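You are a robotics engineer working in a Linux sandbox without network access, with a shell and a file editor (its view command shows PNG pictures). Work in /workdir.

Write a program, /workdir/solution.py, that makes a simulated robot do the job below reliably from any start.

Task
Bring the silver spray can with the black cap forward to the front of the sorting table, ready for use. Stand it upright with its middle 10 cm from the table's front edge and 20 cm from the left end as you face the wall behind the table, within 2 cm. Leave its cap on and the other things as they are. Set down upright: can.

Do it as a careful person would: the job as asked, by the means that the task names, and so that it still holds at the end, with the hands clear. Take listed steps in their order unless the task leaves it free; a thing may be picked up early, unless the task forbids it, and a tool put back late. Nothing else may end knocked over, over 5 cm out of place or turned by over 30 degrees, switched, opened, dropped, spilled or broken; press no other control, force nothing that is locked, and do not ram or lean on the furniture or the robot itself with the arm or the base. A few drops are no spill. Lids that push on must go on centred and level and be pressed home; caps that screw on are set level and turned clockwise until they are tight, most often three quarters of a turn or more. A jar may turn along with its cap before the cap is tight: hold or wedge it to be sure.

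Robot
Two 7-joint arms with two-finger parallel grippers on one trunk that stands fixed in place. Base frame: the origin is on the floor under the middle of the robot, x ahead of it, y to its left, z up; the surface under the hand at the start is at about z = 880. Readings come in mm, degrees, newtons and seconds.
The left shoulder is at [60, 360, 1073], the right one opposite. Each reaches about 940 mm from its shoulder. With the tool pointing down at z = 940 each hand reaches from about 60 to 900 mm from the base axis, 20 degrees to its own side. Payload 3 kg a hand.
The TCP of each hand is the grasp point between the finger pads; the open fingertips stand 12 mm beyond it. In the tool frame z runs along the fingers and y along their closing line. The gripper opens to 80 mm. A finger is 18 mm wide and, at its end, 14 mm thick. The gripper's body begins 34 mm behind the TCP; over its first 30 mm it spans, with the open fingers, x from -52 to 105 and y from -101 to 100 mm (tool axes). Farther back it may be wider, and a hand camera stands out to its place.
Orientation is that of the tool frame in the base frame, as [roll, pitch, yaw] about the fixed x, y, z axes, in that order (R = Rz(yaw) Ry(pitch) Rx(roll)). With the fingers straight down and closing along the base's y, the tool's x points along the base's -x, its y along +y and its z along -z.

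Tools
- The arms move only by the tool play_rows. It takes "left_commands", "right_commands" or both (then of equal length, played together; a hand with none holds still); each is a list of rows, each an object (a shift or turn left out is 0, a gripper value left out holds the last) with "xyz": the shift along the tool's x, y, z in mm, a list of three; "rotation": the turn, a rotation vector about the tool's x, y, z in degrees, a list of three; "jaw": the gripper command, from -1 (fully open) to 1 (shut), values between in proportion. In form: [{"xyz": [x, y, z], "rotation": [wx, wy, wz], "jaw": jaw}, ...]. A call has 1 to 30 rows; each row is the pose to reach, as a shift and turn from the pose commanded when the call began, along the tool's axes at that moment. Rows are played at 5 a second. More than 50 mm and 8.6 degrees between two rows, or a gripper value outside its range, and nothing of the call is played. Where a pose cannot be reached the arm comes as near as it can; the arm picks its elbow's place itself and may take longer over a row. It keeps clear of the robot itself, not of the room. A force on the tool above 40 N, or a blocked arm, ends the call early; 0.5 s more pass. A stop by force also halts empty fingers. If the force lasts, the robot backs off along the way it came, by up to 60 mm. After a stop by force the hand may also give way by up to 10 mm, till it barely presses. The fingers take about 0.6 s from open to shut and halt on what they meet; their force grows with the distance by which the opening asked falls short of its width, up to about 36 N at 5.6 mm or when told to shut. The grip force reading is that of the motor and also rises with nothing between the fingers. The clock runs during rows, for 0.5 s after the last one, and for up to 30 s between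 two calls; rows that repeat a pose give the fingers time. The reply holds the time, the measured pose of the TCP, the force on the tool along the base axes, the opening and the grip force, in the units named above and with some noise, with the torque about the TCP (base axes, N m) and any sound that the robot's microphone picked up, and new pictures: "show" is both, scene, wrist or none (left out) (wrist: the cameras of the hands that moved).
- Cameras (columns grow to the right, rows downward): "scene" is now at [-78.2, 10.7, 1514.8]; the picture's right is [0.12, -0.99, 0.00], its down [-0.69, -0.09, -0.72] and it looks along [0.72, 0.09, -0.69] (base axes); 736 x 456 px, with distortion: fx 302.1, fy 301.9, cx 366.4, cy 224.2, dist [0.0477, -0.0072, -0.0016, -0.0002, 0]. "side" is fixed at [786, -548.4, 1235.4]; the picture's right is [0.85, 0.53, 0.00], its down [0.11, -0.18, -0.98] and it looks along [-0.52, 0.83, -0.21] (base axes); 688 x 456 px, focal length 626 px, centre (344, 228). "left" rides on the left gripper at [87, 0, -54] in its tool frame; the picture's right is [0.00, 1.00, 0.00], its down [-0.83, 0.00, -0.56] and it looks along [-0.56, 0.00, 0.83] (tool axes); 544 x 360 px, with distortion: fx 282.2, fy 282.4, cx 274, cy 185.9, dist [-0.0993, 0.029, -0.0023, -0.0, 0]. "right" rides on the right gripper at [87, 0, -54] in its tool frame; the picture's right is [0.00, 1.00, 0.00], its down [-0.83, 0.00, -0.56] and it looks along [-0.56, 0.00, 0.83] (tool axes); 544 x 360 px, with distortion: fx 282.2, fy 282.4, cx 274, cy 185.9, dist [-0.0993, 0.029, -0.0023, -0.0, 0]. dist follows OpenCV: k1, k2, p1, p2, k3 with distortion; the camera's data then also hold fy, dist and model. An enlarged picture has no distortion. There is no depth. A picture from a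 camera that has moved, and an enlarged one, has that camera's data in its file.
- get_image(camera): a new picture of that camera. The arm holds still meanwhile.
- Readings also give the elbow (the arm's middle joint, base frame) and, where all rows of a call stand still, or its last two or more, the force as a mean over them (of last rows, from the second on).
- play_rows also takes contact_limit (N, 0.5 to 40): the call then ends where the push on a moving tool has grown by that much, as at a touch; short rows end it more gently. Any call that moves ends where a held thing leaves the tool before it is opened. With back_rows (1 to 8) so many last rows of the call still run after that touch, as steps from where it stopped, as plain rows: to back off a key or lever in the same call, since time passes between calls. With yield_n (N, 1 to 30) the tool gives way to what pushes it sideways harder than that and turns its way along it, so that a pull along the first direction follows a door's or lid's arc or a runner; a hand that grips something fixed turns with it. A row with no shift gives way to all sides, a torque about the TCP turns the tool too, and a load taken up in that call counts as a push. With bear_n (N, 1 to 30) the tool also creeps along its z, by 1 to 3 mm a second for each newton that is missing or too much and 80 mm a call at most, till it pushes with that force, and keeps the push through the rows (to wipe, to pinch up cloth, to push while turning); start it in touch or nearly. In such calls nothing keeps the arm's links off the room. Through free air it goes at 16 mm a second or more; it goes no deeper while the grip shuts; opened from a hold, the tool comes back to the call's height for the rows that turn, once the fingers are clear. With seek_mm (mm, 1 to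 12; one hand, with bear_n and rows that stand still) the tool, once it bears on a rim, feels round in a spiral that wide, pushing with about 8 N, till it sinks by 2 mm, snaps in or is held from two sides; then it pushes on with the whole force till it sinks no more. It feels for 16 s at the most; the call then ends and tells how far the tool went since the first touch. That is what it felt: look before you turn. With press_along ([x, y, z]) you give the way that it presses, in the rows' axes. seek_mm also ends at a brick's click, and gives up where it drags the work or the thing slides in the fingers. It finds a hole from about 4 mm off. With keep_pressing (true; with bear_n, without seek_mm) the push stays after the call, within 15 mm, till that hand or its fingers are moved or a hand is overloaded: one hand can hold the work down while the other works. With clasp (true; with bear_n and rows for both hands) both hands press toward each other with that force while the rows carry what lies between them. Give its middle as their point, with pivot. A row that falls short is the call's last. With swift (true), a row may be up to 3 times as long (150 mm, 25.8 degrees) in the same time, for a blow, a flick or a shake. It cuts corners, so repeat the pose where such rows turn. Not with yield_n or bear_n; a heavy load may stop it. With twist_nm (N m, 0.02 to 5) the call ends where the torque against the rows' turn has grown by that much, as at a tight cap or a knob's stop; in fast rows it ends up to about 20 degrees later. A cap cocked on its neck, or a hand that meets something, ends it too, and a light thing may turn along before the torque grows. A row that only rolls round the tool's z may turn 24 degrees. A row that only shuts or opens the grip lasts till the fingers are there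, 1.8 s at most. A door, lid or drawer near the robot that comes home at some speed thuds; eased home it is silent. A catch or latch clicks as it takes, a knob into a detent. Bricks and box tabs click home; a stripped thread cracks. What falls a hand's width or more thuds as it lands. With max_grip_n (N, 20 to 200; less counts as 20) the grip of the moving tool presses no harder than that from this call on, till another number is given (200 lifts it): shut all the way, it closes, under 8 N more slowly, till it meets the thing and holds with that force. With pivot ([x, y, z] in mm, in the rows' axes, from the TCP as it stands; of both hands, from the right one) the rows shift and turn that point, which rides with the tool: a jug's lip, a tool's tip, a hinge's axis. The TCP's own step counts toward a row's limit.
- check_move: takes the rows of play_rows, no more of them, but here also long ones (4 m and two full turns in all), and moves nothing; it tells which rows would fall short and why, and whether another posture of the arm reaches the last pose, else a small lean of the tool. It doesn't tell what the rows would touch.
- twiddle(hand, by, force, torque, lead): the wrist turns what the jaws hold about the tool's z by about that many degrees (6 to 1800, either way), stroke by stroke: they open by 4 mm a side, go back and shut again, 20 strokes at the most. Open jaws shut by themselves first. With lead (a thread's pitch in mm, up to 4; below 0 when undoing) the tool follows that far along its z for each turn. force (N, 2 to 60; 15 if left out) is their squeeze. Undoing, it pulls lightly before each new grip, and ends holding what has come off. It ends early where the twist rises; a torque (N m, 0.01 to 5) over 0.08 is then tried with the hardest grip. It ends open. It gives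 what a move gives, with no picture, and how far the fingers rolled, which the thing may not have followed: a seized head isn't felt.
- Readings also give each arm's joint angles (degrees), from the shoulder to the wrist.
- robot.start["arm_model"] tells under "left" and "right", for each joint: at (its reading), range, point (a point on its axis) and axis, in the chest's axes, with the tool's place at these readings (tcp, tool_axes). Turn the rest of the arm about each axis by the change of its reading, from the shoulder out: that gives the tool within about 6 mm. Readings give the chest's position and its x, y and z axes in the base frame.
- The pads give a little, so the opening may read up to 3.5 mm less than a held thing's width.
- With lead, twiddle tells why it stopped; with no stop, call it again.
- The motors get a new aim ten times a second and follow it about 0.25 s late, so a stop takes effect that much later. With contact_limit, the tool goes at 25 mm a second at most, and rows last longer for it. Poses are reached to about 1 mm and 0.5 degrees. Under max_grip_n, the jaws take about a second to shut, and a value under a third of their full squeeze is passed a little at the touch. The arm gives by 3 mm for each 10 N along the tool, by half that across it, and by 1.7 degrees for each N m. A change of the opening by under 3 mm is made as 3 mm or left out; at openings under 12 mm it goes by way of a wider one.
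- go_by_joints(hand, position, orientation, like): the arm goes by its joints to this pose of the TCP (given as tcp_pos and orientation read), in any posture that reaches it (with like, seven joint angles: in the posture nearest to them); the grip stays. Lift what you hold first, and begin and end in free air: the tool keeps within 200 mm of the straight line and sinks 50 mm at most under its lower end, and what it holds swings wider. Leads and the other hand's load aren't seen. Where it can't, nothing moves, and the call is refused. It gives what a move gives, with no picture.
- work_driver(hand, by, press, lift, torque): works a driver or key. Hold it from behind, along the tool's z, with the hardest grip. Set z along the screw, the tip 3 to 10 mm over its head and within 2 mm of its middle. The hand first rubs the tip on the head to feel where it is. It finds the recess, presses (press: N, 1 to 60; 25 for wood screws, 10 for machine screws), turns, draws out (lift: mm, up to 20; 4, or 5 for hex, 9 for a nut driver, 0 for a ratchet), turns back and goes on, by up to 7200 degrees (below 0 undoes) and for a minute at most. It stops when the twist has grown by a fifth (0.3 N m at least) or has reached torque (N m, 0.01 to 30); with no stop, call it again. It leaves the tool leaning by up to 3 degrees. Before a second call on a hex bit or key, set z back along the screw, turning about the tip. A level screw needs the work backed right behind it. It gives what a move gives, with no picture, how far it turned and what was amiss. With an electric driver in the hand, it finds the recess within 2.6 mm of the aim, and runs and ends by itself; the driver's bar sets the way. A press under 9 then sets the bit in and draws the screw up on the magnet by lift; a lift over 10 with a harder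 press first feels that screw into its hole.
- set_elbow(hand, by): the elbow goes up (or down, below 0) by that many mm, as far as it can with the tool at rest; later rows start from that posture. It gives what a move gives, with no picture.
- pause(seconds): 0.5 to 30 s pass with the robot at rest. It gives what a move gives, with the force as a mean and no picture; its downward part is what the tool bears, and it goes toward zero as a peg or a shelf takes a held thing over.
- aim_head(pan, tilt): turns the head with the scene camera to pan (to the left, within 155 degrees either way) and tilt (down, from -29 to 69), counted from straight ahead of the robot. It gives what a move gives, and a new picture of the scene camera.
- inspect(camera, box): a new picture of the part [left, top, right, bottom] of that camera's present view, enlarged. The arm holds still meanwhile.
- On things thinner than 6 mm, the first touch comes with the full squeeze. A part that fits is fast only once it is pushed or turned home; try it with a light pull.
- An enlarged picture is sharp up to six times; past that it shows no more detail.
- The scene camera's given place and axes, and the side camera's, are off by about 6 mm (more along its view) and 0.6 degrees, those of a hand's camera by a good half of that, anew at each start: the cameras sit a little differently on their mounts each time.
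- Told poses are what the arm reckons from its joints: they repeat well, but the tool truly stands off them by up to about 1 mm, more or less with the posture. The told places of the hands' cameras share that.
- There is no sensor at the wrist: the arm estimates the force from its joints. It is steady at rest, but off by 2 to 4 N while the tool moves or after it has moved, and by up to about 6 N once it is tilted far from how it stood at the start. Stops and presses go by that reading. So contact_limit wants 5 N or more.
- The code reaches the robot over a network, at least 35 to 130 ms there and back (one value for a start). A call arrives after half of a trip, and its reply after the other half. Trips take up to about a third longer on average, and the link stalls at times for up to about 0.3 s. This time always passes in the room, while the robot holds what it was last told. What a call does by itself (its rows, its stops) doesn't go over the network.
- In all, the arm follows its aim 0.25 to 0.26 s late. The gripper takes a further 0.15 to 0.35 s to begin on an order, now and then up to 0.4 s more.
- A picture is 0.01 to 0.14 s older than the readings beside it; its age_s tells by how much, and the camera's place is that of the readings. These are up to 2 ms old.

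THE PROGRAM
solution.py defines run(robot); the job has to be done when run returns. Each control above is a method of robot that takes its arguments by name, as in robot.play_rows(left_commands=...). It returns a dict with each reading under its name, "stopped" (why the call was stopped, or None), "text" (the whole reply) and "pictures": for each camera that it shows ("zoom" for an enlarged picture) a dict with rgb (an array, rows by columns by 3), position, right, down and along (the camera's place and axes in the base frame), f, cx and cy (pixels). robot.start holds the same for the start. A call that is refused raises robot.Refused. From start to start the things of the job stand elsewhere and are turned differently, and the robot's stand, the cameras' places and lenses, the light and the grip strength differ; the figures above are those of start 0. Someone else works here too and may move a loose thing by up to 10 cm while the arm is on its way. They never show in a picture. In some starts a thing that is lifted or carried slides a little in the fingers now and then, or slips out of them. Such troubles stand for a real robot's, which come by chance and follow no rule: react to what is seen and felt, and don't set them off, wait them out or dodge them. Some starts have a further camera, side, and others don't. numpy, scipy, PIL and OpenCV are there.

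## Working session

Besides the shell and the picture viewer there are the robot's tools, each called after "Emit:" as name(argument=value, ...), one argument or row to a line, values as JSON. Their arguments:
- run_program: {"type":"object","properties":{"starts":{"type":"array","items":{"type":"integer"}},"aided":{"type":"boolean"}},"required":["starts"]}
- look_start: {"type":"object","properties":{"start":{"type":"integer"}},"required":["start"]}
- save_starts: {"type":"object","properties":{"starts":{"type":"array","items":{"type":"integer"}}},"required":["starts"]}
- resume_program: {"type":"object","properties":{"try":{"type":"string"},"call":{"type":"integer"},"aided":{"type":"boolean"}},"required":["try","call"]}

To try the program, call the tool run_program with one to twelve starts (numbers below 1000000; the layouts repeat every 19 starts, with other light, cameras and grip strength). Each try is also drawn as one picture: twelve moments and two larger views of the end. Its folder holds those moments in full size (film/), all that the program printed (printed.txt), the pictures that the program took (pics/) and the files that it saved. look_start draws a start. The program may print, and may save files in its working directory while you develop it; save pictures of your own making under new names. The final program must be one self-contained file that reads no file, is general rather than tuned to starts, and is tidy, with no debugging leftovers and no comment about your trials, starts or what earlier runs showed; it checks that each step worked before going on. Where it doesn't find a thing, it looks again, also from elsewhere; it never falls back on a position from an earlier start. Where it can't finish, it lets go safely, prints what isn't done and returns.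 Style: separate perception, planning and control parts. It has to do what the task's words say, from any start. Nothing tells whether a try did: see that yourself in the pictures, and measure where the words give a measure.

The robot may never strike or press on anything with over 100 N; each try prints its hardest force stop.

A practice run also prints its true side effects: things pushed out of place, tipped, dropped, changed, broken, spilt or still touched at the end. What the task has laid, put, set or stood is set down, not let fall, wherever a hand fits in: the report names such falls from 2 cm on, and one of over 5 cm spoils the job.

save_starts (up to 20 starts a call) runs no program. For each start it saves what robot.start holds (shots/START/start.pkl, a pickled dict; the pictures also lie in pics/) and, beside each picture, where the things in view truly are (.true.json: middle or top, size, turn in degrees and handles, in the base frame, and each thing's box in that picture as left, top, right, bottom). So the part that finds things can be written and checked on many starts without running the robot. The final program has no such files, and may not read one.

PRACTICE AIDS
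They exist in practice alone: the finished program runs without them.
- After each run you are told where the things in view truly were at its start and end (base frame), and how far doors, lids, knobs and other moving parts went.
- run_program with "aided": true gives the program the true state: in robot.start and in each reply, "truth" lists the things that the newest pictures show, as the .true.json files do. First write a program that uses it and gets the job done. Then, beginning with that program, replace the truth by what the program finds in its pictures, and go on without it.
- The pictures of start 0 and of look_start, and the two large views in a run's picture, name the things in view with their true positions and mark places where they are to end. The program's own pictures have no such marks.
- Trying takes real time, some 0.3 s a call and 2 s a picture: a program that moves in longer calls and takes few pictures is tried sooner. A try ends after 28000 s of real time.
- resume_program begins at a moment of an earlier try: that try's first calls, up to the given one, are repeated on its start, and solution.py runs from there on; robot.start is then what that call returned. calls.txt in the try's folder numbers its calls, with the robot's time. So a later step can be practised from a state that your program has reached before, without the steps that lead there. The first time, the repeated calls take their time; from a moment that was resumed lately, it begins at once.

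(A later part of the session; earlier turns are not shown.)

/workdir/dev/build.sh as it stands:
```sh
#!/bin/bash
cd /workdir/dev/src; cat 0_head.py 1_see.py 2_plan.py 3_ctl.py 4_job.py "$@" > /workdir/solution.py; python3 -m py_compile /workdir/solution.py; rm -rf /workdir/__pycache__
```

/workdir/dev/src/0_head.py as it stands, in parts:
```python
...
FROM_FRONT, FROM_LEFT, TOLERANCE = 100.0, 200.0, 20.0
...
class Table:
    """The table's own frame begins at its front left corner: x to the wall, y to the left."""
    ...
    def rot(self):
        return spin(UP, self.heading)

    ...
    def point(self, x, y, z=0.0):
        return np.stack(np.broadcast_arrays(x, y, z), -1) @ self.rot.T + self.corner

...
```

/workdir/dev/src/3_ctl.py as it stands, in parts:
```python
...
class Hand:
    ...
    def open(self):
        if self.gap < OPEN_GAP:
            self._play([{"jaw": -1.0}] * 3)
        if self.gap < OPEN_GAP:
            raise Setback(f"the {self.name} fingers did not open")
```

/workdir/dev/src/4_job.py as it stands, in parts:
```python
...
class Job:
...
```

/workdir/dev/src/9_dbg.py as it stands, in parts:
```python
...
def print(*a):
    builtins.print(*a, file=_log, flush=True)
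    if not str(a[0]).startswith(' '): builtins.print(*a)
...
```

```bash
cd /workdir/dev; cat > src/9_stress.py <<'E'


_trip = [0]
TRIPS = 7
Table.goal = property(lambda t: t.point(FROM_FRONT, -FROM_LEFT) if _trip[0] % 2 == 0 else t.point(380, -190))
_carry = Job.carry
def _shuttle(self):
    while True:
        _carry(self)
        if _trip[0] >= TRIPS - 1: return
        _trip[0] += 1
Job.carry = _shuttle
_check = Job.check_hold
def _checked(self, *a):
    try: _check(self, *a)
    finally:
        T = {t['name']: t for t in self.link.readings.get('truth', [])}
        if 'capped cleaner can' in T:
            p = self.worker.pose; c = p.rot.T @ (np.array(T['capped cleaner can']['centre']) - p.pos)
            k = p.rot.T @ (np.array(T['can cap']['centre']) - p.pos) if 'can cap' in T else c + (100, 0, 0)
            at = c + (k - c) * (0 - c[0]) / (k[0] - c[0])
            print('  HOLD trip %d x %.1f z %.1f tilt %s gap %.1f' % (_trip[0], c[0], at[2], T['capped cleaner can']['tilt'], self.worker.gap))
Job.check_hold = _checked
ATTEMPTS = 12
E
cat > stress.py <<'E'
import glob,re,sys,numpy as np
D=[]
for f in sorted(glob.glob('/workdir/runs/%s*/log.txt'%sys.argv[1])):
    prev=None; poses=[]; out=[]; n=0; z0=[]
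    for l in open(f):
        m=re.match(r'\s+([\d.]+) ([lr]) R \[([^\]]*)\]',l)
        if m: poses.append(np.array(m[3].split(),float))
        m=re.match(r'\s+HOLD trip (\d+) x (\S+) z (\S+) tilt (\S+)',l)
        if m:
            cur=float(m[2]),float(m[3]); n+=1
            if prev is None: z0.append(cur[1])
            if prev and cur[0]<prev[0]-6:
                mv=poses[-1]-poses[-2]; k='V' if abs(mv[2])>10 else 'B' if mv[0]<0 else 'F'
                out.append('#%d%s x%.0f z%.0f>%.0f'%(n,k,cur[0]-prev[0],prev[1],cur[1])); D.append((k,cur[1]-prev[1],cur[1]))
            prev=cur
        if l.startswith('Setback'):
            prev=None
            if 'slid' not in l and 'in sight' not in l: out.append('[#%d %s]'%(n,l[9:75].strip()))
    print(f.split('/')[3],n,'z0 %.1f'%np.mean(z0),'; '.join(out))
for k in 'VBF': print(k,'drift',sorted(round(d[1]) for d in D if d[0]==k),'end',sorted(round(d[2]) for d in D if d[0]==k))
E
./build.sh 9_dbg.py 9_stress.py
```

```text
(no output)
```

Emit:
run_program(
  starts=[123456,5020,851909,184202,740808,5013,47,101,43,3009,4001,5008],
  aided=true,
)

```text
start 123456: the program ran to its end; ended at 168 s after 141 calls; force stops 0; side effects: none; picture: runs/021_start123456/film.png
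truly, at the start (base frame, mm): capped cleaner can middle [706.0, -165.0, 962.0], turned 139.0 degrees; can cap middle [706.0, -165.0, 1063.0], turned 139.0 degrees; tied video cable middle [420.0, -304.0, 889.0], turned -100.0 degrees; laptop battery middle [410.0, -500.0, 890.0], turned -75.0 degrees; parts bin middle [730.0, -380.0, 950.0], turned -90.0 degrees
truly, at the end (base frame, mm): capped cleaner can middle [663.0, 10.0, 962.0], turned 58.0 degrees; sorting table top [610.0, -500.0, 880.0], turned -180.0 degrees; laptop battery middle [410.0, -500.0, 890.0], turned -75.0 degrees; tied video cable middle [420.0, -304.0, 889.0], turned -100.0 degrees
Setback: the can has slid in the fingers.
Setback: the can has slid in the fingers.
Done: the can stands 2 mm from its place, with its cap on.
END [665.5   7.5 880. ] (array([663.,  10., 962.]), 0)

start 5020: the program ran to its end; ended at 198 s after 171 calls; force stops 0; side effects: none; picture: runs/021_start5020/film.png
truly, at the start (base frame, mm): capped cleaner can middle [815.0, 74.0, 962.0], turned -18.0 degrees; sorting table top [610.0, -500.0, 880.0], turned 180.0 degrees; tied video cable middle [420.0, -260.0, 889.0], turned -100.0 degrees; can cap middle [815.0, 74.0, 1063.0], turned -18.0 degrees; parts bin middle [730.0, -380.0, 950.0], turned -90.0 degrees; laptop battery middle [410.0, -500.0, 890.0], turned -75.0 degrees
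truly, at the end (base frame, mm): capped cleaner can middle [394.0, -3.0, 962.0], turned -12.0 degrees; sorting table top [610.0, -500.0, 880.0], turned 180.0 degrees; laptop battery middle [410.0, -500.0, 890.0], turned -75.0 degrees; tied video cable middle [420.0, -260.0, 889.0], turned -100.0 degrees
Setback: the can has slid in the fingers.
Setback: the can has slid in the fingers.
Setback: the can has slid in the fingers.
Setback: the can has slid in the fingers.
Done: the can stands 6 mm from its place, with its cap on.
END [388.7  -1.5 880. ] (array([394.,  -3., 962.]), 0)

start 851909: the program ran to its end; ended at 438 s after 358 calls; force stops 0; side effects: can tipped; picture: runs/021_start851909/film.png
truly, at the start (base frame, mm): capped cleaner can middle [927.0, -21.0, 962.0], turned -168.0 degrees; sorting table top [660.0, -500.0, 880.0], turned 180.0 degrees; tied video cable middle [470.0, -130.0, 889.0], turned -100.0 degrees; parts bin middle [780.0, -380.0, 950.0], turned -90.0 degrees; laptop battery middle [460.0, -500.0, 890.0], turned -75.0 degrees
truly, at the end (base frame, mm): capped cleaner can middle [807.0, 8.0, 912.0], turned -91.0 degrees; laptop battery middle [460.0, -500.0, 890.0], turned -75.0 degrees
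Setback: the can has slid in the fingers.
Setback: the can has slid in the fingers.
Setback: the can has slid in the fingers.
Setback: the can has slid in the fingers.
Setback: stopped in row 4 (right hand): the held thing left the tool; the commanded pose is now the measured one.
Setback: no standing can is in sight.
Setback: no standing can is in sight.
Setback: no standing can is in sight.
Setback: no standing can is in sight.
Setback: no standing can is in sight.
Setback: no standing can is in sight.
Setback: no standing can is in sight.
Not done: the can was not seen standing upright at its place.
END [436.6  -3.  880. ] (array([807.,   8., 912.]), 90)

start 184202: the program ran to its end; ended at 328 s after 283 calls; force stops 0; side effects: none; picture: runs/021_start184202/film.png
truly, at the start (base frame, mm): capped cleaner can middle [876.0, -48.0, 962.0], turned -77.0 degrees; sorting table top [610.0, -500.0, 880.0], turned 180.0 degrees; parts bin middle [730.0, -380.0, 950.0], turned -90.0 degrees; tied video cable middle [420.0, -302.0, 889.0], turned -100.0 degrees; can cap middle [876.0, -48.0, 1063.0], turned -77.0 degrees; laptop battery middle [410.0, -500.0, 890.0], turned -75.0 degrees
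truly, at the end (base frame, mm): capped cleaner can middle [393.0, 1.0, 962.0], turned -78.0 degrees; sorting table top [610.0, -500.0, 880.0], turned 180.0 degrees; laptop battery middle [410.0, -500.0, 890.0], turned -75.0 degrees; tied video cable middle [420.0, -302.0, 889.0], turned -100.0 degrees
Setback: the can has slid in the fingers.
Setback: the can has slid in the fingers.
Setback: the can has slid in the fingers.
Setback: the can has slid in the fingers.
Done: the can stands 4 mm from its place, with its cap on.
END [389.6  -0.8 880. ] (array([393.,   1., 962.]), 0)

start 740808: the program ran to its end; ended at 481 s after 408 calls; force stops 0; side effects: can tipped; picture: runs/021_start740808/film.png
truly, at the start (base frame, mm): capped cleaner can middle [591.0, -211.0, 962.0], turned -146.0 degrees; sorting table top [660.0, -550.0, 880.0], turned -180.0 degrees; can cap middle [591.0, -211.0, 1063.0], turned -146.0 degrees; tied video cable middle [392.0, -270.0, 889.0], turned -100.0 degrees; laptop battery middle [460.0, -550.0, 890.0], turned -75.0 degrees; parts bin middle [780.0, -430.0, 950.0], turned -90.0 degrees
truly, at the end (base frame, mm): capped cleaner can middle [804.0, -45.0, 912.0], turned -93.0 degrees; laptop battery middle [460.0, -550.0, 890.0], turned -75.0 degrees; tied video cable middle [392.0, -270.0, 889.0], turned -100.0 degrees
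Setback: the can has slid in the fingers.
Setback: the can is not seen in the fingers.
Setback: the can is not seen in the fingers.
Setback: the can has slid in the fingers.
Setback: the can has slid in the fingers.
Setback: the can has slid in the fingers.
Setback: the can has slid in the fingers.
Setback: the can has slid in the fingers.
Setback: the can is not seen in the fingers.
Setback: stopped in row 6 (left hand): the held thing left the tool; the commanded pose is now the measured one.
Setback: no standing can is in sight.
Setback: no standing can is in sight.
Not done: the can was not seen standing upright at its place.
END [717.6 -38.8 880. ] (array([804., -45., 912.]), 90)

start 5013: the program ran to its end; ended at 370 s after 331 calls; force stops 0; side effects: none; picture: runs/021_start5013/film.png
truly, at the start (base frame, mm): capped cleaner can middle [876.0, -48.0, 962.0], turned -77.0 degrees; sorting table top [610.0, -500.0, 880.0], turned 180.0 degrees; parts bin middle [730.0, -380.0, 950.0], turned -90.0 degrees; tied video cable middle [420.0, -302.0, 889.0], turned -100.0 degrees; can cap middle [876.0, -48.0, 1063.0], turned -77.0 degrees; laptop battery middle [410.0, -500.0, 890.0], turned -75.0 degrees
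truly, at the end (base frame, mm): capped cleaner can middle [390.0, -2.0, 962.0], turned -86.0 degrees; sorting table top [610.0, -500.0, 880.0], turned 180.0 degrees; laptop battery middle [410.0, -500.0, 890.0], turned -75.0 degrees; tied video cable middle [420.0, -302.0, 889.0], turned -100.0 degrees
Setback: stopped in row 6 (left hand): the held thing left the tool; the commanded pose is now the measured one.
Setback: the can has slid in the fingers.
Setback: the can has slid in the fingers.
Setback: the can has slid in the fingers.
Setback: the can is not seen in the fingers.
Setback: the can has slid in the fingers.
Done: the can stands 3 mm from its place, with its cap on.
END [387.8  -1.7 880. ] (array([390.,  -2., 962.]), 0)

start 47: the program ran to its end; ended at 219 s after 200 calls; force stops 0; side effects: none; picture: runs/021_start47/film.png
truly, at the start (base frame, mm): capped cleaner can middle [787.0, 104.0, 962.0], turned 132.0 degrees; sorting table top [660.0, -450.0, 880.0], turned 180.0 degrees; tied video cable middle [412.0, -170.0, 889.0], turned -100.0 degrees; can cap middle [787.0, 104.0, 1063.0], turned 132.0 degrees; laptop battery middle [460.0, -450.0, 890.0], turned -75.0 degrees; parts bin middle [780.0, -330.0, 950.0], turned -90.0 degrees
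truly, at the end (base frame, mm): capped cleaner can middle [436.0, 48.0, 962.0], turned 142.0 degrees; sorting table top [660.0, -450.0, 880.0], turned 180.0 degrees; laptop battery middle [460.0, -450.0, 890.0], turned -75.0 degrees
Setback: the can has slid in the fingers.
Done: the can stands 1 mm from its place, with its cap on.
END [436.9  48.4 880. ] (array([436.,  48., 962.]), 0)

start 101: the program ran to its end; ended at 278 s after 244 calls; force stops 0; side effects: none; picture: runs/021_start101/film.png
truly, at the start (base frame, mm): capped cleaner can middle [927.0, -21.0, 962.0], turned -168.0 degrees; tied video cable middle [470.0, -130.0, 889.0], turned -100.0 degrees; laptop battery middle [460.0, -500.0, 890.0], turned -75.0 degrees; can cap middle [927.0, -21.0, 1063.0], turned -168.0 degrees; parts bin middle [780.0, -380.0, 950.0], turned -90.0 degrees
truly, at the end (base frame, mm): capped cleaner can middle [722.0, 14.0, 962.0], turned -173.0 degrees; laptop battery middle [460.0, -500.0, 890.0], turned -75.0 degrees
Setback: the can has slid in the fingers.
Setback: the can has slid in the fingers.
Setback: the can has slid in the fingers.
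Setback: the can has slid in the fingers.
Done: the can stands 3 mm from its place, with its cap on.
END [720.3  12.2 880. ] (array([722.,  14., 962.]), 0)

start 43: the program ran to its end; ended at 215 s after 191 calls; force stops 0; side effects: none; picture: runs/021_start43/film.png
truly, at the start (base frame, mm): capped cleaner can middle [550.0, 73.0, 962.0], turned -20.0 degrees; sorting table top [660.0, -500.0, 880.0], turned -180.0 degrees; can cap middle [550.0, 73.0, 1063.0], turned -20.0 degrees; parts bin middle [780.0, -380.0, 950.0], turned -90.0 degrees; tied video cable middle [408.0, -220.0, 889.0], turned -100.0 degrees; laptop battery middle [460.0, -500.0, 890.0], turned -75.0 degrees
truly, at the end (base frame, mm): capped cleaner can middle [439.0, -2.0, 962.0], turned -30.0 degrees; sorting table top [660.0, -500.0, 880.0], turned -180.0 degrees; laptop battery middle [460.0, -500.0, 890.0], turned -75.0 degrees
Setback: the can has slid in the fingers.
Done: the can stands 3 mm from its place, with its cap on.
END [437.4  -2.1 880. ] (array([439.,  -2., 962.]), 0)

start 3009: the program ran to its end; ended at 396 s after 323 calls; force stops 0; side effects: can tipped; picture: runs/021_start3009/film.png
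truly, at the start (base frame, mm): capped cleaner can middle [490.0, 38.0, 962.0], turned 135.0 degrees; sorting table top [610.0, -550.0, 880.0], turned 180.0 degrees; can cap middle [490.0, 38.0, 1063.0], turned 135.0 degrees; tied video cable middle [420.0, -240.0, 889.0], turned -100.0 degrees; parts bin middle [730.0, -430.0, 950.0], turned -90.0 degrees
truly, at the end (base frame, mm): capped cleaner can middle [714.0, -65.0, 912.0], turned 78.0 degrees; laptop battery middle [410.0, -550.0, 890.0], turned -75.0 degrees
Setback: the can has slid in the fingers.
Setback: the can has slid in the fingers.
Setback: the can has slid in the fingers.
Setback: stopped in row 6 (left hand): the held thing left the tool; the commanded pose is now the measured one.
Setback: the can is not where it was seen before.
Setback: the can is not where it was seen before.
Setback: no standing can is in sight.
Setback: no standing can is in sight.
Setback: no standing can is in sight.
Setback: no standing can is in sight.
Setback: no standing can is in sight.
Setback: no standing can is in sight.
Not done: the can was not seen standing upright at its place.
END [670.5 -38.2 880. ] (array([714., -65., 912.]), 90)

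start 4001: the program ran to its end; ended at 69 s after 54 calls; force stops 0; side effects: none; picture: runs/021_start4001/film.png
truly, at the start (base frame, mm): capped cleaner can middle [703.0, -58.0, 962.0], turned 23.0 degrees; sorting table top [610.0, -450.0, 880.0], turned 180.0 degrees; can cap middle [703.0, -58.0, 1063.0], turned 23.0 degrees; tied video cable middle [420.0, -107.0, 889.0], turned -100.0 degrees; parts bin middle [730.0, -330.0, 950.0], turned -90.0 degrees; laptop battery middle [410.0, -450.0, 890.0], turned -75.0 degrees
truly, at the end (base frame, mm): capped cleaner can middle [389.0, 48.0, 962.0], turned -26.0 degrees; laptop battery middle [410.0, -450.0, 890.0], turned -75.0 degrees
Setback: the can has slid in the fingers.
Done: the can stands 4 mm from its place, with its cap on.
END [387.2  47.9 880. ] (array([389.,  48., 962.]), 0)

start 5008: the program ran to its end; ended at 317 s after 282 calls; force stops 0; side effects: none; picture: runs/021_start5008/film.png
truly, at the start (base frame, mm): capped cleaner can middle [703.0, -58.0, 962.0], turned 23.0 degrees; sorting table top [610.0, -450.0, 880.0], turned 180.0 degrees; can cap middle [703.0, -58.0, 1063.0], turned 23.0 degrees; tied video cable middle [420.0, -107.0, 889.0], turned -100.0 degrees; parts bin middle [730.0, -330.0, 950.0], turned -90.0 degrees; laptop battery middle [410.0, -450.0, 890.0], turned -75.0 degrees
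truly, at the end (base frame, mm): capped cleaner can middle [384.0, 50.0, 962.0], turned -131.0 degrees; sorting table top [610.0, -450.0, 880.0], turned 180.0 degrees; laptop battery middle [410.0, -450.0, 890.0], turned -75.0 degrees
Setback: the can has slid in the fingers.
Setback: the can has slid in the fingers.
Setback: the can has slid in the fingers.
Setback: the can has slid in the fingers.
Done: the can stands 2 mm from its place, with its cap on.
END [385.7  47.5 880. ] (array([384.,  50., 962.]), 0)
```

```bash
cd /workdir/dev; ./build.sh; python3 stress.py 021
```

```text
021_start101 70 z0 1.8 #11B x-27 z3>10; #35B x-29 z1>3; #51B x-32 z2>8; #70V x-13 z1>2
021_start123456 44 z0 3.4 #20F x-29 z4>6; #44F x-27 z4>3
021_start184202 84 z0 2.3 #13B x-29 z2>13; #15V x-27 z3>6; #17V x-18 z2>2; #69F x-30 z3>-1
021_start3009 60 z0 1.7 #11F x-32 z1>-3; #30V x-22 z2>3; #35F x-27 z2>-3; #37V x-6 z2>2; [#60 stopped in row 6 (left hand): the held thing left the tool; the co]; [#60 the can is not where it was seen before.]; [#60 the can is not where it was seen before.]
021_start4001 11 z0 2.0 #11B x-28 z2>3
021_start43 67 z0 3.2 #2V x-28 z3>-1
021_start47 71 z0 3.1 #46B x-30 z2>2
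021_start5008 80 z0 3.3 #13V x-33 z4>5; #46B x-33 z3>2; #48V x-18 z2>2; #55B x-26 z4>5
021_start5013 87 z0 2.8 [#6 stopped in row 6 (left hand): the held thing left the tool; the co]; #8V x-17 z2>3; #13B x-27 z2>8; #38B x-32 z2>17; #40V x-28 z3>-2; [#40 the can is not seen in the fingers.]; #42V x-28 z3>6
021_start5020 40 z0 2.2 #2V x-20 z2>0; #7B x-29 z3>11; #33B x-31 z2>8; #40B x-27 z2>8
021_start740808 76 z0 1.9 #2V x-28 z2>2; #12V x-29 z0>1; [#12 the can is not seen in the fingers.]; #19F x-28 z3>-1; [#19 the can is not seen in the fingers.]; #33B x-28 z3>10; #39F x-7 z2>2; #58B x-26 z2>9; #60V x-25 z2>2; #62V x-27 z2>4; #69F x-33 z1>-2; [#69 the can is not seen in the fingers.]; [#76 stopped in row 6 (left hand): the held thing left the tool; the co]
021_start851909 54 z0 3.7 #2V x-23 z5>5; #7B x-27 z3>12; #45F x-30 z4>-2; #47V x-15 z4>4; [#54 stopped in row 4 (right hand): the held thing left the tool; the c]
V drift [-5, -4, -1, 0, 0, 0, 0, 0, 0, 1, 1, 1, 1, 1, 1, 2, 2, 3] end [-2, -1, 0, 1, 2, 2, 2, 2, 2, 2, 3, 3, 4, 4, 5, 5, 6, 6]
B drift [-1, -1, 0, 0, 2, 5, 5, 6, 6, 7, 7, 8, 8, 8, 10, 14] end [2, 2, 3, 3, 5, 8, 8, 8, 8, 9, 10, 10, 11, 12, 13, 17]
F drift [-6, -5, -4, -4, -4, -3, -2, 0, 2] end [-3, -3, -2, -2, -1, -1, 2, 3, 6]
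```

```bash
cd /workdir/runs; for s in 3009 5013 740808 851909; do echo == $s; grep -B4 -A3 -m1 'left the tool' 021_start$s/log.txt | grep -v fit_held | cut -c1-150; grep plan_grip 021_start$s/log.txt | tail -2|cut -c1-60; done; echo; grep -B3 'not seen in the' 021_start740808/log.txt 021_start5013/log.txt | cut -c1-190
```

```text
== 3009
  HOLD trip 5 x -35.2 z 1.8 tilt 2 gap 62.6
      233.4 l R [ 599.8  -42.2 1026.1] [ -76.  -36.  115.  122. -140.   42.    4.] [-2.3, -1.1, -2.6] 62.6 clr 83   
  HOLD trip 5 x -35.2 z 1.1 tilt 2 gap 62.6
      235.6 l R [ 633.6  -40.5 1026.4] [ -82.  -40.  117.  116. -142.   40.    6.] [-2.9, -0.7, 0.5] 52.5 clr 81 stopped in row 6 (left hand): the hel
Setback: stopped in row 6 (left hand): the held thing left the tool; the commanded pose is now the measured one.
      238.8 l R [633.8 -40.8 993.3] [ -84.  -44.  120.  116. -141.   42.    9.] [-3.1, -0.7, 0.4] 0.0 clr 49   
      241.0 l R [546.4 -17.2 989.1] [ -68.  -36.  114.  133. -137.   49.    6.] [-3.0, -0.8, 0.7] 0.0 clr 45   
  plan_grip ('left', 70, 1, array([  29.,   -8.,   27.,  134
  plan_grip ('right', 69, 1, array([  29.,  -21.,   19.,  14
== 5013
  HOLD trip 0 x -28.2 z 1.7 tilt 1 gap 62.6
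      40.0 l R [ 723.3  -33.7 1017.9] [  27.   33.   12.  102. -135.   60.  -35.] [-1.4, -1.6, -4.3] 62.6 clr 79   
  HOLD trip 0 x -27.9 z 1.4 tilt 1 gap 62.6
      42.3 l R [ 685.4  -30.9 1017.8] [  29.   28.   13.  110. -134.   63.  -33.] [-0.6, -1.5, -1.3] 52.7 clr 79 stopped in row 6 (left hand): the hel
Setback: stopped in row 6 (left hand): the held thing left the tool; the commanded pose is now the measured one.
      44.4 l R [ 684.8  -30.8 1002.8] [  29.   30.   12.  110. -134.   64.  -32.] [-2.1, 1.4, -2.0] 0.0 clr 64 stopped in row 8 (left hand): the force
      46.6 l R [ 595.7  -31.9 1001.7] [  33.   21.   15.  124. -129.   71.  -30.] [0.4, -0.2, -2.5] 0.0 clr 63   
  plan_grip ('left', 71, -5, array([ 33., -35.,  32., 155., 
  plan_grip ('right', 69, 0, array([ 54., -25.,  18., 151., 
== 740808
  HOLD trip 5 x -26.8 z 3.1 tilt 0 gap 62.6
      419.9 l R [ 677.8  -39.3 1017.8] [  45.   27.   -6.  110. -135.   56.  -26.] [-3.0, -1.6, -8.2] 62.6 clr 80   
  HOLD trip 5 x -26.8 z 3.0 tilt 1 gap 62.6
      422.4 l R [ 713.5  -39.2 1017.9] [  43.   31.   -6.  103. -136.   52.  -27.] [-2.7, -2.9, -4.4] 52.5 clr 80 stopped in row 6 (left hand): the he
Setback: stopped in row 6 (left hand): the held thing left the tool; the commanded pose is now the measured one.
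      425.4 l R [713.3 -39.1 986.5] [  43.   34.   -6.  103. -137.   54.  -25.] [-4.4, -2.3, -5.9] 0.0 clr 48   
      427.7 l R [623.8 -32.8 985.2] [  47.   24.   -4.  120. -134.   62.  -24.] [-3.4, -2.0, -5.2] 0.0 clr 48   
  plan_grip ('left', 71, -5, array([  66.,  -20.,    8.,  14
  plan_grip ('right', 69, -5, array([ 37., -34.,  32., 155.,
== 851909
      235.1 r R [ 714.3    7.9 1001.3] [  69.   38.  -38.  104. -127.   46.  -17.] [-1.3, -3.4, -1.6] 62.7 clr 58   
  HOLD trip 3 x -27.4 z 3.9 tilt 2 gap 62.7
      236.2 r R [714.4   7.8 996.6] [  68.   38.  -37.  104. -127.   46.  -16.] [-1.3, -5.2, -2.1] 62.7 clr 56   
      237.6 r R [ 714.3    8.4 1024.6] [  69.   35.  -38.  105. -127.   44.  -19.] [-1.7, -4.2, 0.1] 36.5 clr 86 stopped in row 4 (right hand): the he
Setback: stopped in row 4 (right hand): the held thing left the tool; the commanded pose is now the measured one.
      241.2 r R [714.3   8.3 985.6] [  68.   39.  -36.  104. -127.   46.  -16.] [-1.2, -3.2, 1.3] 0.0 clr 47   
      243.4 r R [624.2   8.4 984.3] [  77.   29.  -36.  121. -126.   55.  -17.] [-1.5, -3.5, 0.4] 0.0 clr 45   
  plan_grip ('left', 69, 0, array([  51.,  -18.,    8.,  145
  plan_grip ('right', 71, 0, array([  99.,  -22.,  -35.,  14

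021_start740808/log.txt-      84.0 l R [ 436.8  -50.3 1024. ] [  54.    4.    8.  143. -123.   71.  -27.] [-3.7, -2.3, -8.7] 62.8 clr 86   
021_start740808/log.txt-  fit_held_can ('[429.9 -51.8 969.2] tilt 10.9 s 0.44 err [-8.1 -1.8  2.2] truetilt 0', array([-135.9,    8.4,  -20.8]), 62.8)
021_start740808/log.txt-  HOLD trip 1 x -57.0 z 1.2 tilt 0 gap 62.8
021_start740808/log.txt:Setback: the can is not seen in the fingers.
--
021_start740808/log.txt-      125.1 l R [ 633.7  -41.9 1018.6] [  49.   22.   -7.  118. -133.   58.  -26.] [-3.0, -2.4, -2.5] 63.2 clr 81   
021_start740808/log.txt-  fit_held_can ('[639.5 -46.7 961.4] tilt 4.1 s 0.37 err [ 7.5 -4.7 -1.6] truetilt 0', array([-139.5,    9.9,    3.8]), 63.2)
021_start740808/log.txt-  HOLD trip 1 x -55.6 z -1.1 tilt 0 gap 63.2
021_start740808/log.txt:Setback: the can is not seen in the fingers.
--
021_start740808/log.txt-      378.8 l R [ 504.1  -48.6 1024.4] [  59.   10.   -4.  135. -123.   68.  -28.] [-6.0, -1.6, -0.5] 62.8 clr 86   
021_start740808/log.txt-  fit_held_can ('[529.6 -51.5 963.1] tilt 13.9 s 0.26 err [28.6 -2.5  0.1] truetilt 1', array([-141.4,    1.4,   45.5]), 62.8)
021_start740808/log.txt-  HOLD trip 5 x -61.4 z -1.9 tilt 1 gap 62.8
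021_start740808/log.txt:Setback: the can is not seen in the fingers.
--
021_start5013/log.txt-      208.3 l R [ 503.3    0.  1018.8] [  19.    7.   33.  142. -129.   71.  -26.] [-2.2, 0.2, -1.1] 63.6 clr 81   
021_start5013/log.txt-  fit_held_can ('[531.7   0.  963.6] tilt 16.7 s 0.41 err [30.7  0.   0.6] truetilt 0', array([-133.9,   -8.4,   52.1]), 63.6)
021_start5013/log.txt-  HOLD trip 2 x -55.8 z -2.3 tilt 0 gap 63.6
021_start5013/log.txt:Setback: the can is not seen in the fingers.
```

```bash
cd /workdir/runs; for s in 3009 5013 740808 851909; do echo == $s; grep -A17 -m1 'Setback.*left the tool' 021_start$s/log.txt | grep -v ' [lr] [RJ] ' | cut -c1-130; done; grep -n 'play_rows' 021_start3009/calls.txt | awk '$2>230 && $2<246'; ls 021_start3009/pics | grep png | awk -F_ '$1>228 && $1<275' | tr '\n' ' '
```

```text
== 3009
Setback: stopped in row 6 (left hand): the held thing left the tool; the commanded pose is now the measured one.
  find_standing_can [696.1 -57.8 962.5] tilt 0.0 s 0.17 err [-17.9   7.2  50.5] truetilt 90
  find_standing_can [893.3  -7.4 962.5] tilt 0.0 s 0.47 err [179.3  57.6  50.5] truetilt 90
  plan_grip ('left', 55, 1, array([  11.,   22.,   25.,   99., -129.,   48.,  -51.]))
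  plan_grip ('right', 54, 1, array([  24.,   18.,    8.,  100., -129.,   42.,  -45.]))
  fit_standing_can [892.9  -4.5 956.4] tilt 0.0 s 0.00 err [178.9  60.5  44.4] truetilt 90
Setback: the can is not where it was seen before.
  find_standing_can [ 835.5 -184.7  962.5] tilt 0.0 s 0.35 err [ 121.5 -119.7   50.5] truetilt 90
  find_standing_can [631.4 -40.6 962.5] tilt 0.0 s 0.51 err [-82.6  24.4  50.5] truetilt 90
  plan_grip ('left', 70, 1, array([  29.,   -8.,   27.,  134., -108.,   62.,  -48.]))
  plan_grip ('right', 69, 1, array([  29.,  -21.,   19.,  145., -115.,   53.,  -43.]))
  fit_standing_can [662.1 -45.9 917.7] tilt 0.0 s 0.00 err [-51.9  19.1   5.7] truetilt 90
== 5013
Setback: stopped in row 6 (left hand): the held thing left the tool; the commanded pose is now the measured one.
  find_standing_can [700.7 -36.6 962.5] tilt 0.0 s 0.70 err [0.7 1.4 0.5] truetilt 0
  plan_grip ('left', 71, 0, array([  34.,   -1.,   16.,  127., -115.,   59.,  -47.]))
  plan_grip ('right', 69, 0, array([  33.,  -10.,    9.,  136., -122.,   52.,  -42.]))
  fit_standing_can [701.8 -36.  961.5] tilt 0.0 s 0.75 err [ 1.8  2.  -0.5] truetilt 0
  fit_standing_can [700.7 -37.3 963.3] tilt 0.0 s 0.74 err [0.7 0.7 1.3] truetilt 0
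  fit_standing_can [700.8 -37.7 963.4] tilt 0.0 s 0.74 err [0.8 0.3 1.4] truetilt 0
  fit_standing_can [700.7 -37.4 963.1] tilt 0.0 s 0.75 err [0.7 0.6 1.1] truetilt 0
  fit_standing_can [700.3 -37.6 963.1] tilt 0.0 s 0.73 err [0.3 0.4 1.1] truetilt 0
== 740808
Setback: stopped in row 6 (left hand): the held thing left the tool; the commanded pose is now the measured one.
  find_standing_can [700.1 149.7 962.5] tilt 0.0 s 0.22 err [-103.9  194.7   50.5] truetilt 90
  find_standing_can [801.7   2.6 962.5] tilt 0.0 s 0.37 err [-2.3 47.6 50.5] truetilt 90
  find_standing_can [791.5 -44.1 962.5] tilt 0.0 s 0.26 err [-12.5   0.9  50.5] truetilt 90
  find_standing_can [728.  151.7 962.5] tilt 0.0 s 0.30 err [-76.  196.7  50.5] truetilt 90
  find_standing_can [ 869.2 -127.3  962.5] tilt 0.0 s 0.20 err [ 65.2 -82.3  50.5] truetilt 90
  find_standing_can [ 364.4 -238.2  962.5] tilt 0.0 s 0.21 err [-439.6 -193.2   50.5] truetilt 90
== 851909
Setback: stopped in row 4 (right hand): the held thing left the tool; the commanded pose is now the measured one.
  find_standing_can [787.2   8.8 962.5] tilt 0.0 s 0.16 err [-19.8   0.8  50.5] truetilt 90
  find_standing_can [695.   -4.6 962.5] tilt 0.0 s 0.39 err [-112.   -12.6   50.5] truetilt 90
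  find_standing_can [802.9  -3.8 962.5] tilt 0.0 s 0.27 err [ -4.1 -11.8  50.5] truetilt 90
  find_standing_can [699.4 168.9 962.5] tilt 0.0 s 0.24 err [-107.6  160.9   50.5] truetilt 90
  find_standing_can [766.3  30.1 962.5] tilt 0.0 s 0.13 err [-40.7  22.1  50.5] truetilt 90
205:205 231.2 s play_rows
207:207 233.4 s play_rows
209:209 235.6 s play_rows
210:210 238.8 s play_rows
211:211 241.0 s play_rows
212:212 243.0 s play_rows
213:213 244.9 s play_rows
229_left.png 231_left.png 233_left.png 235_left.png 237_left.png 244_left.png 245_scene.png 247_left.png 248_left.png 249_scene.png 251_left.png 252_left.png 253_scene.png 256_left.png 258_left.png 260_left.png 262_left.png 266_scene.png 267_scene.png 268_scene.png 269_scene.png 270_left.png 271_scene.png 274_left.png 
```

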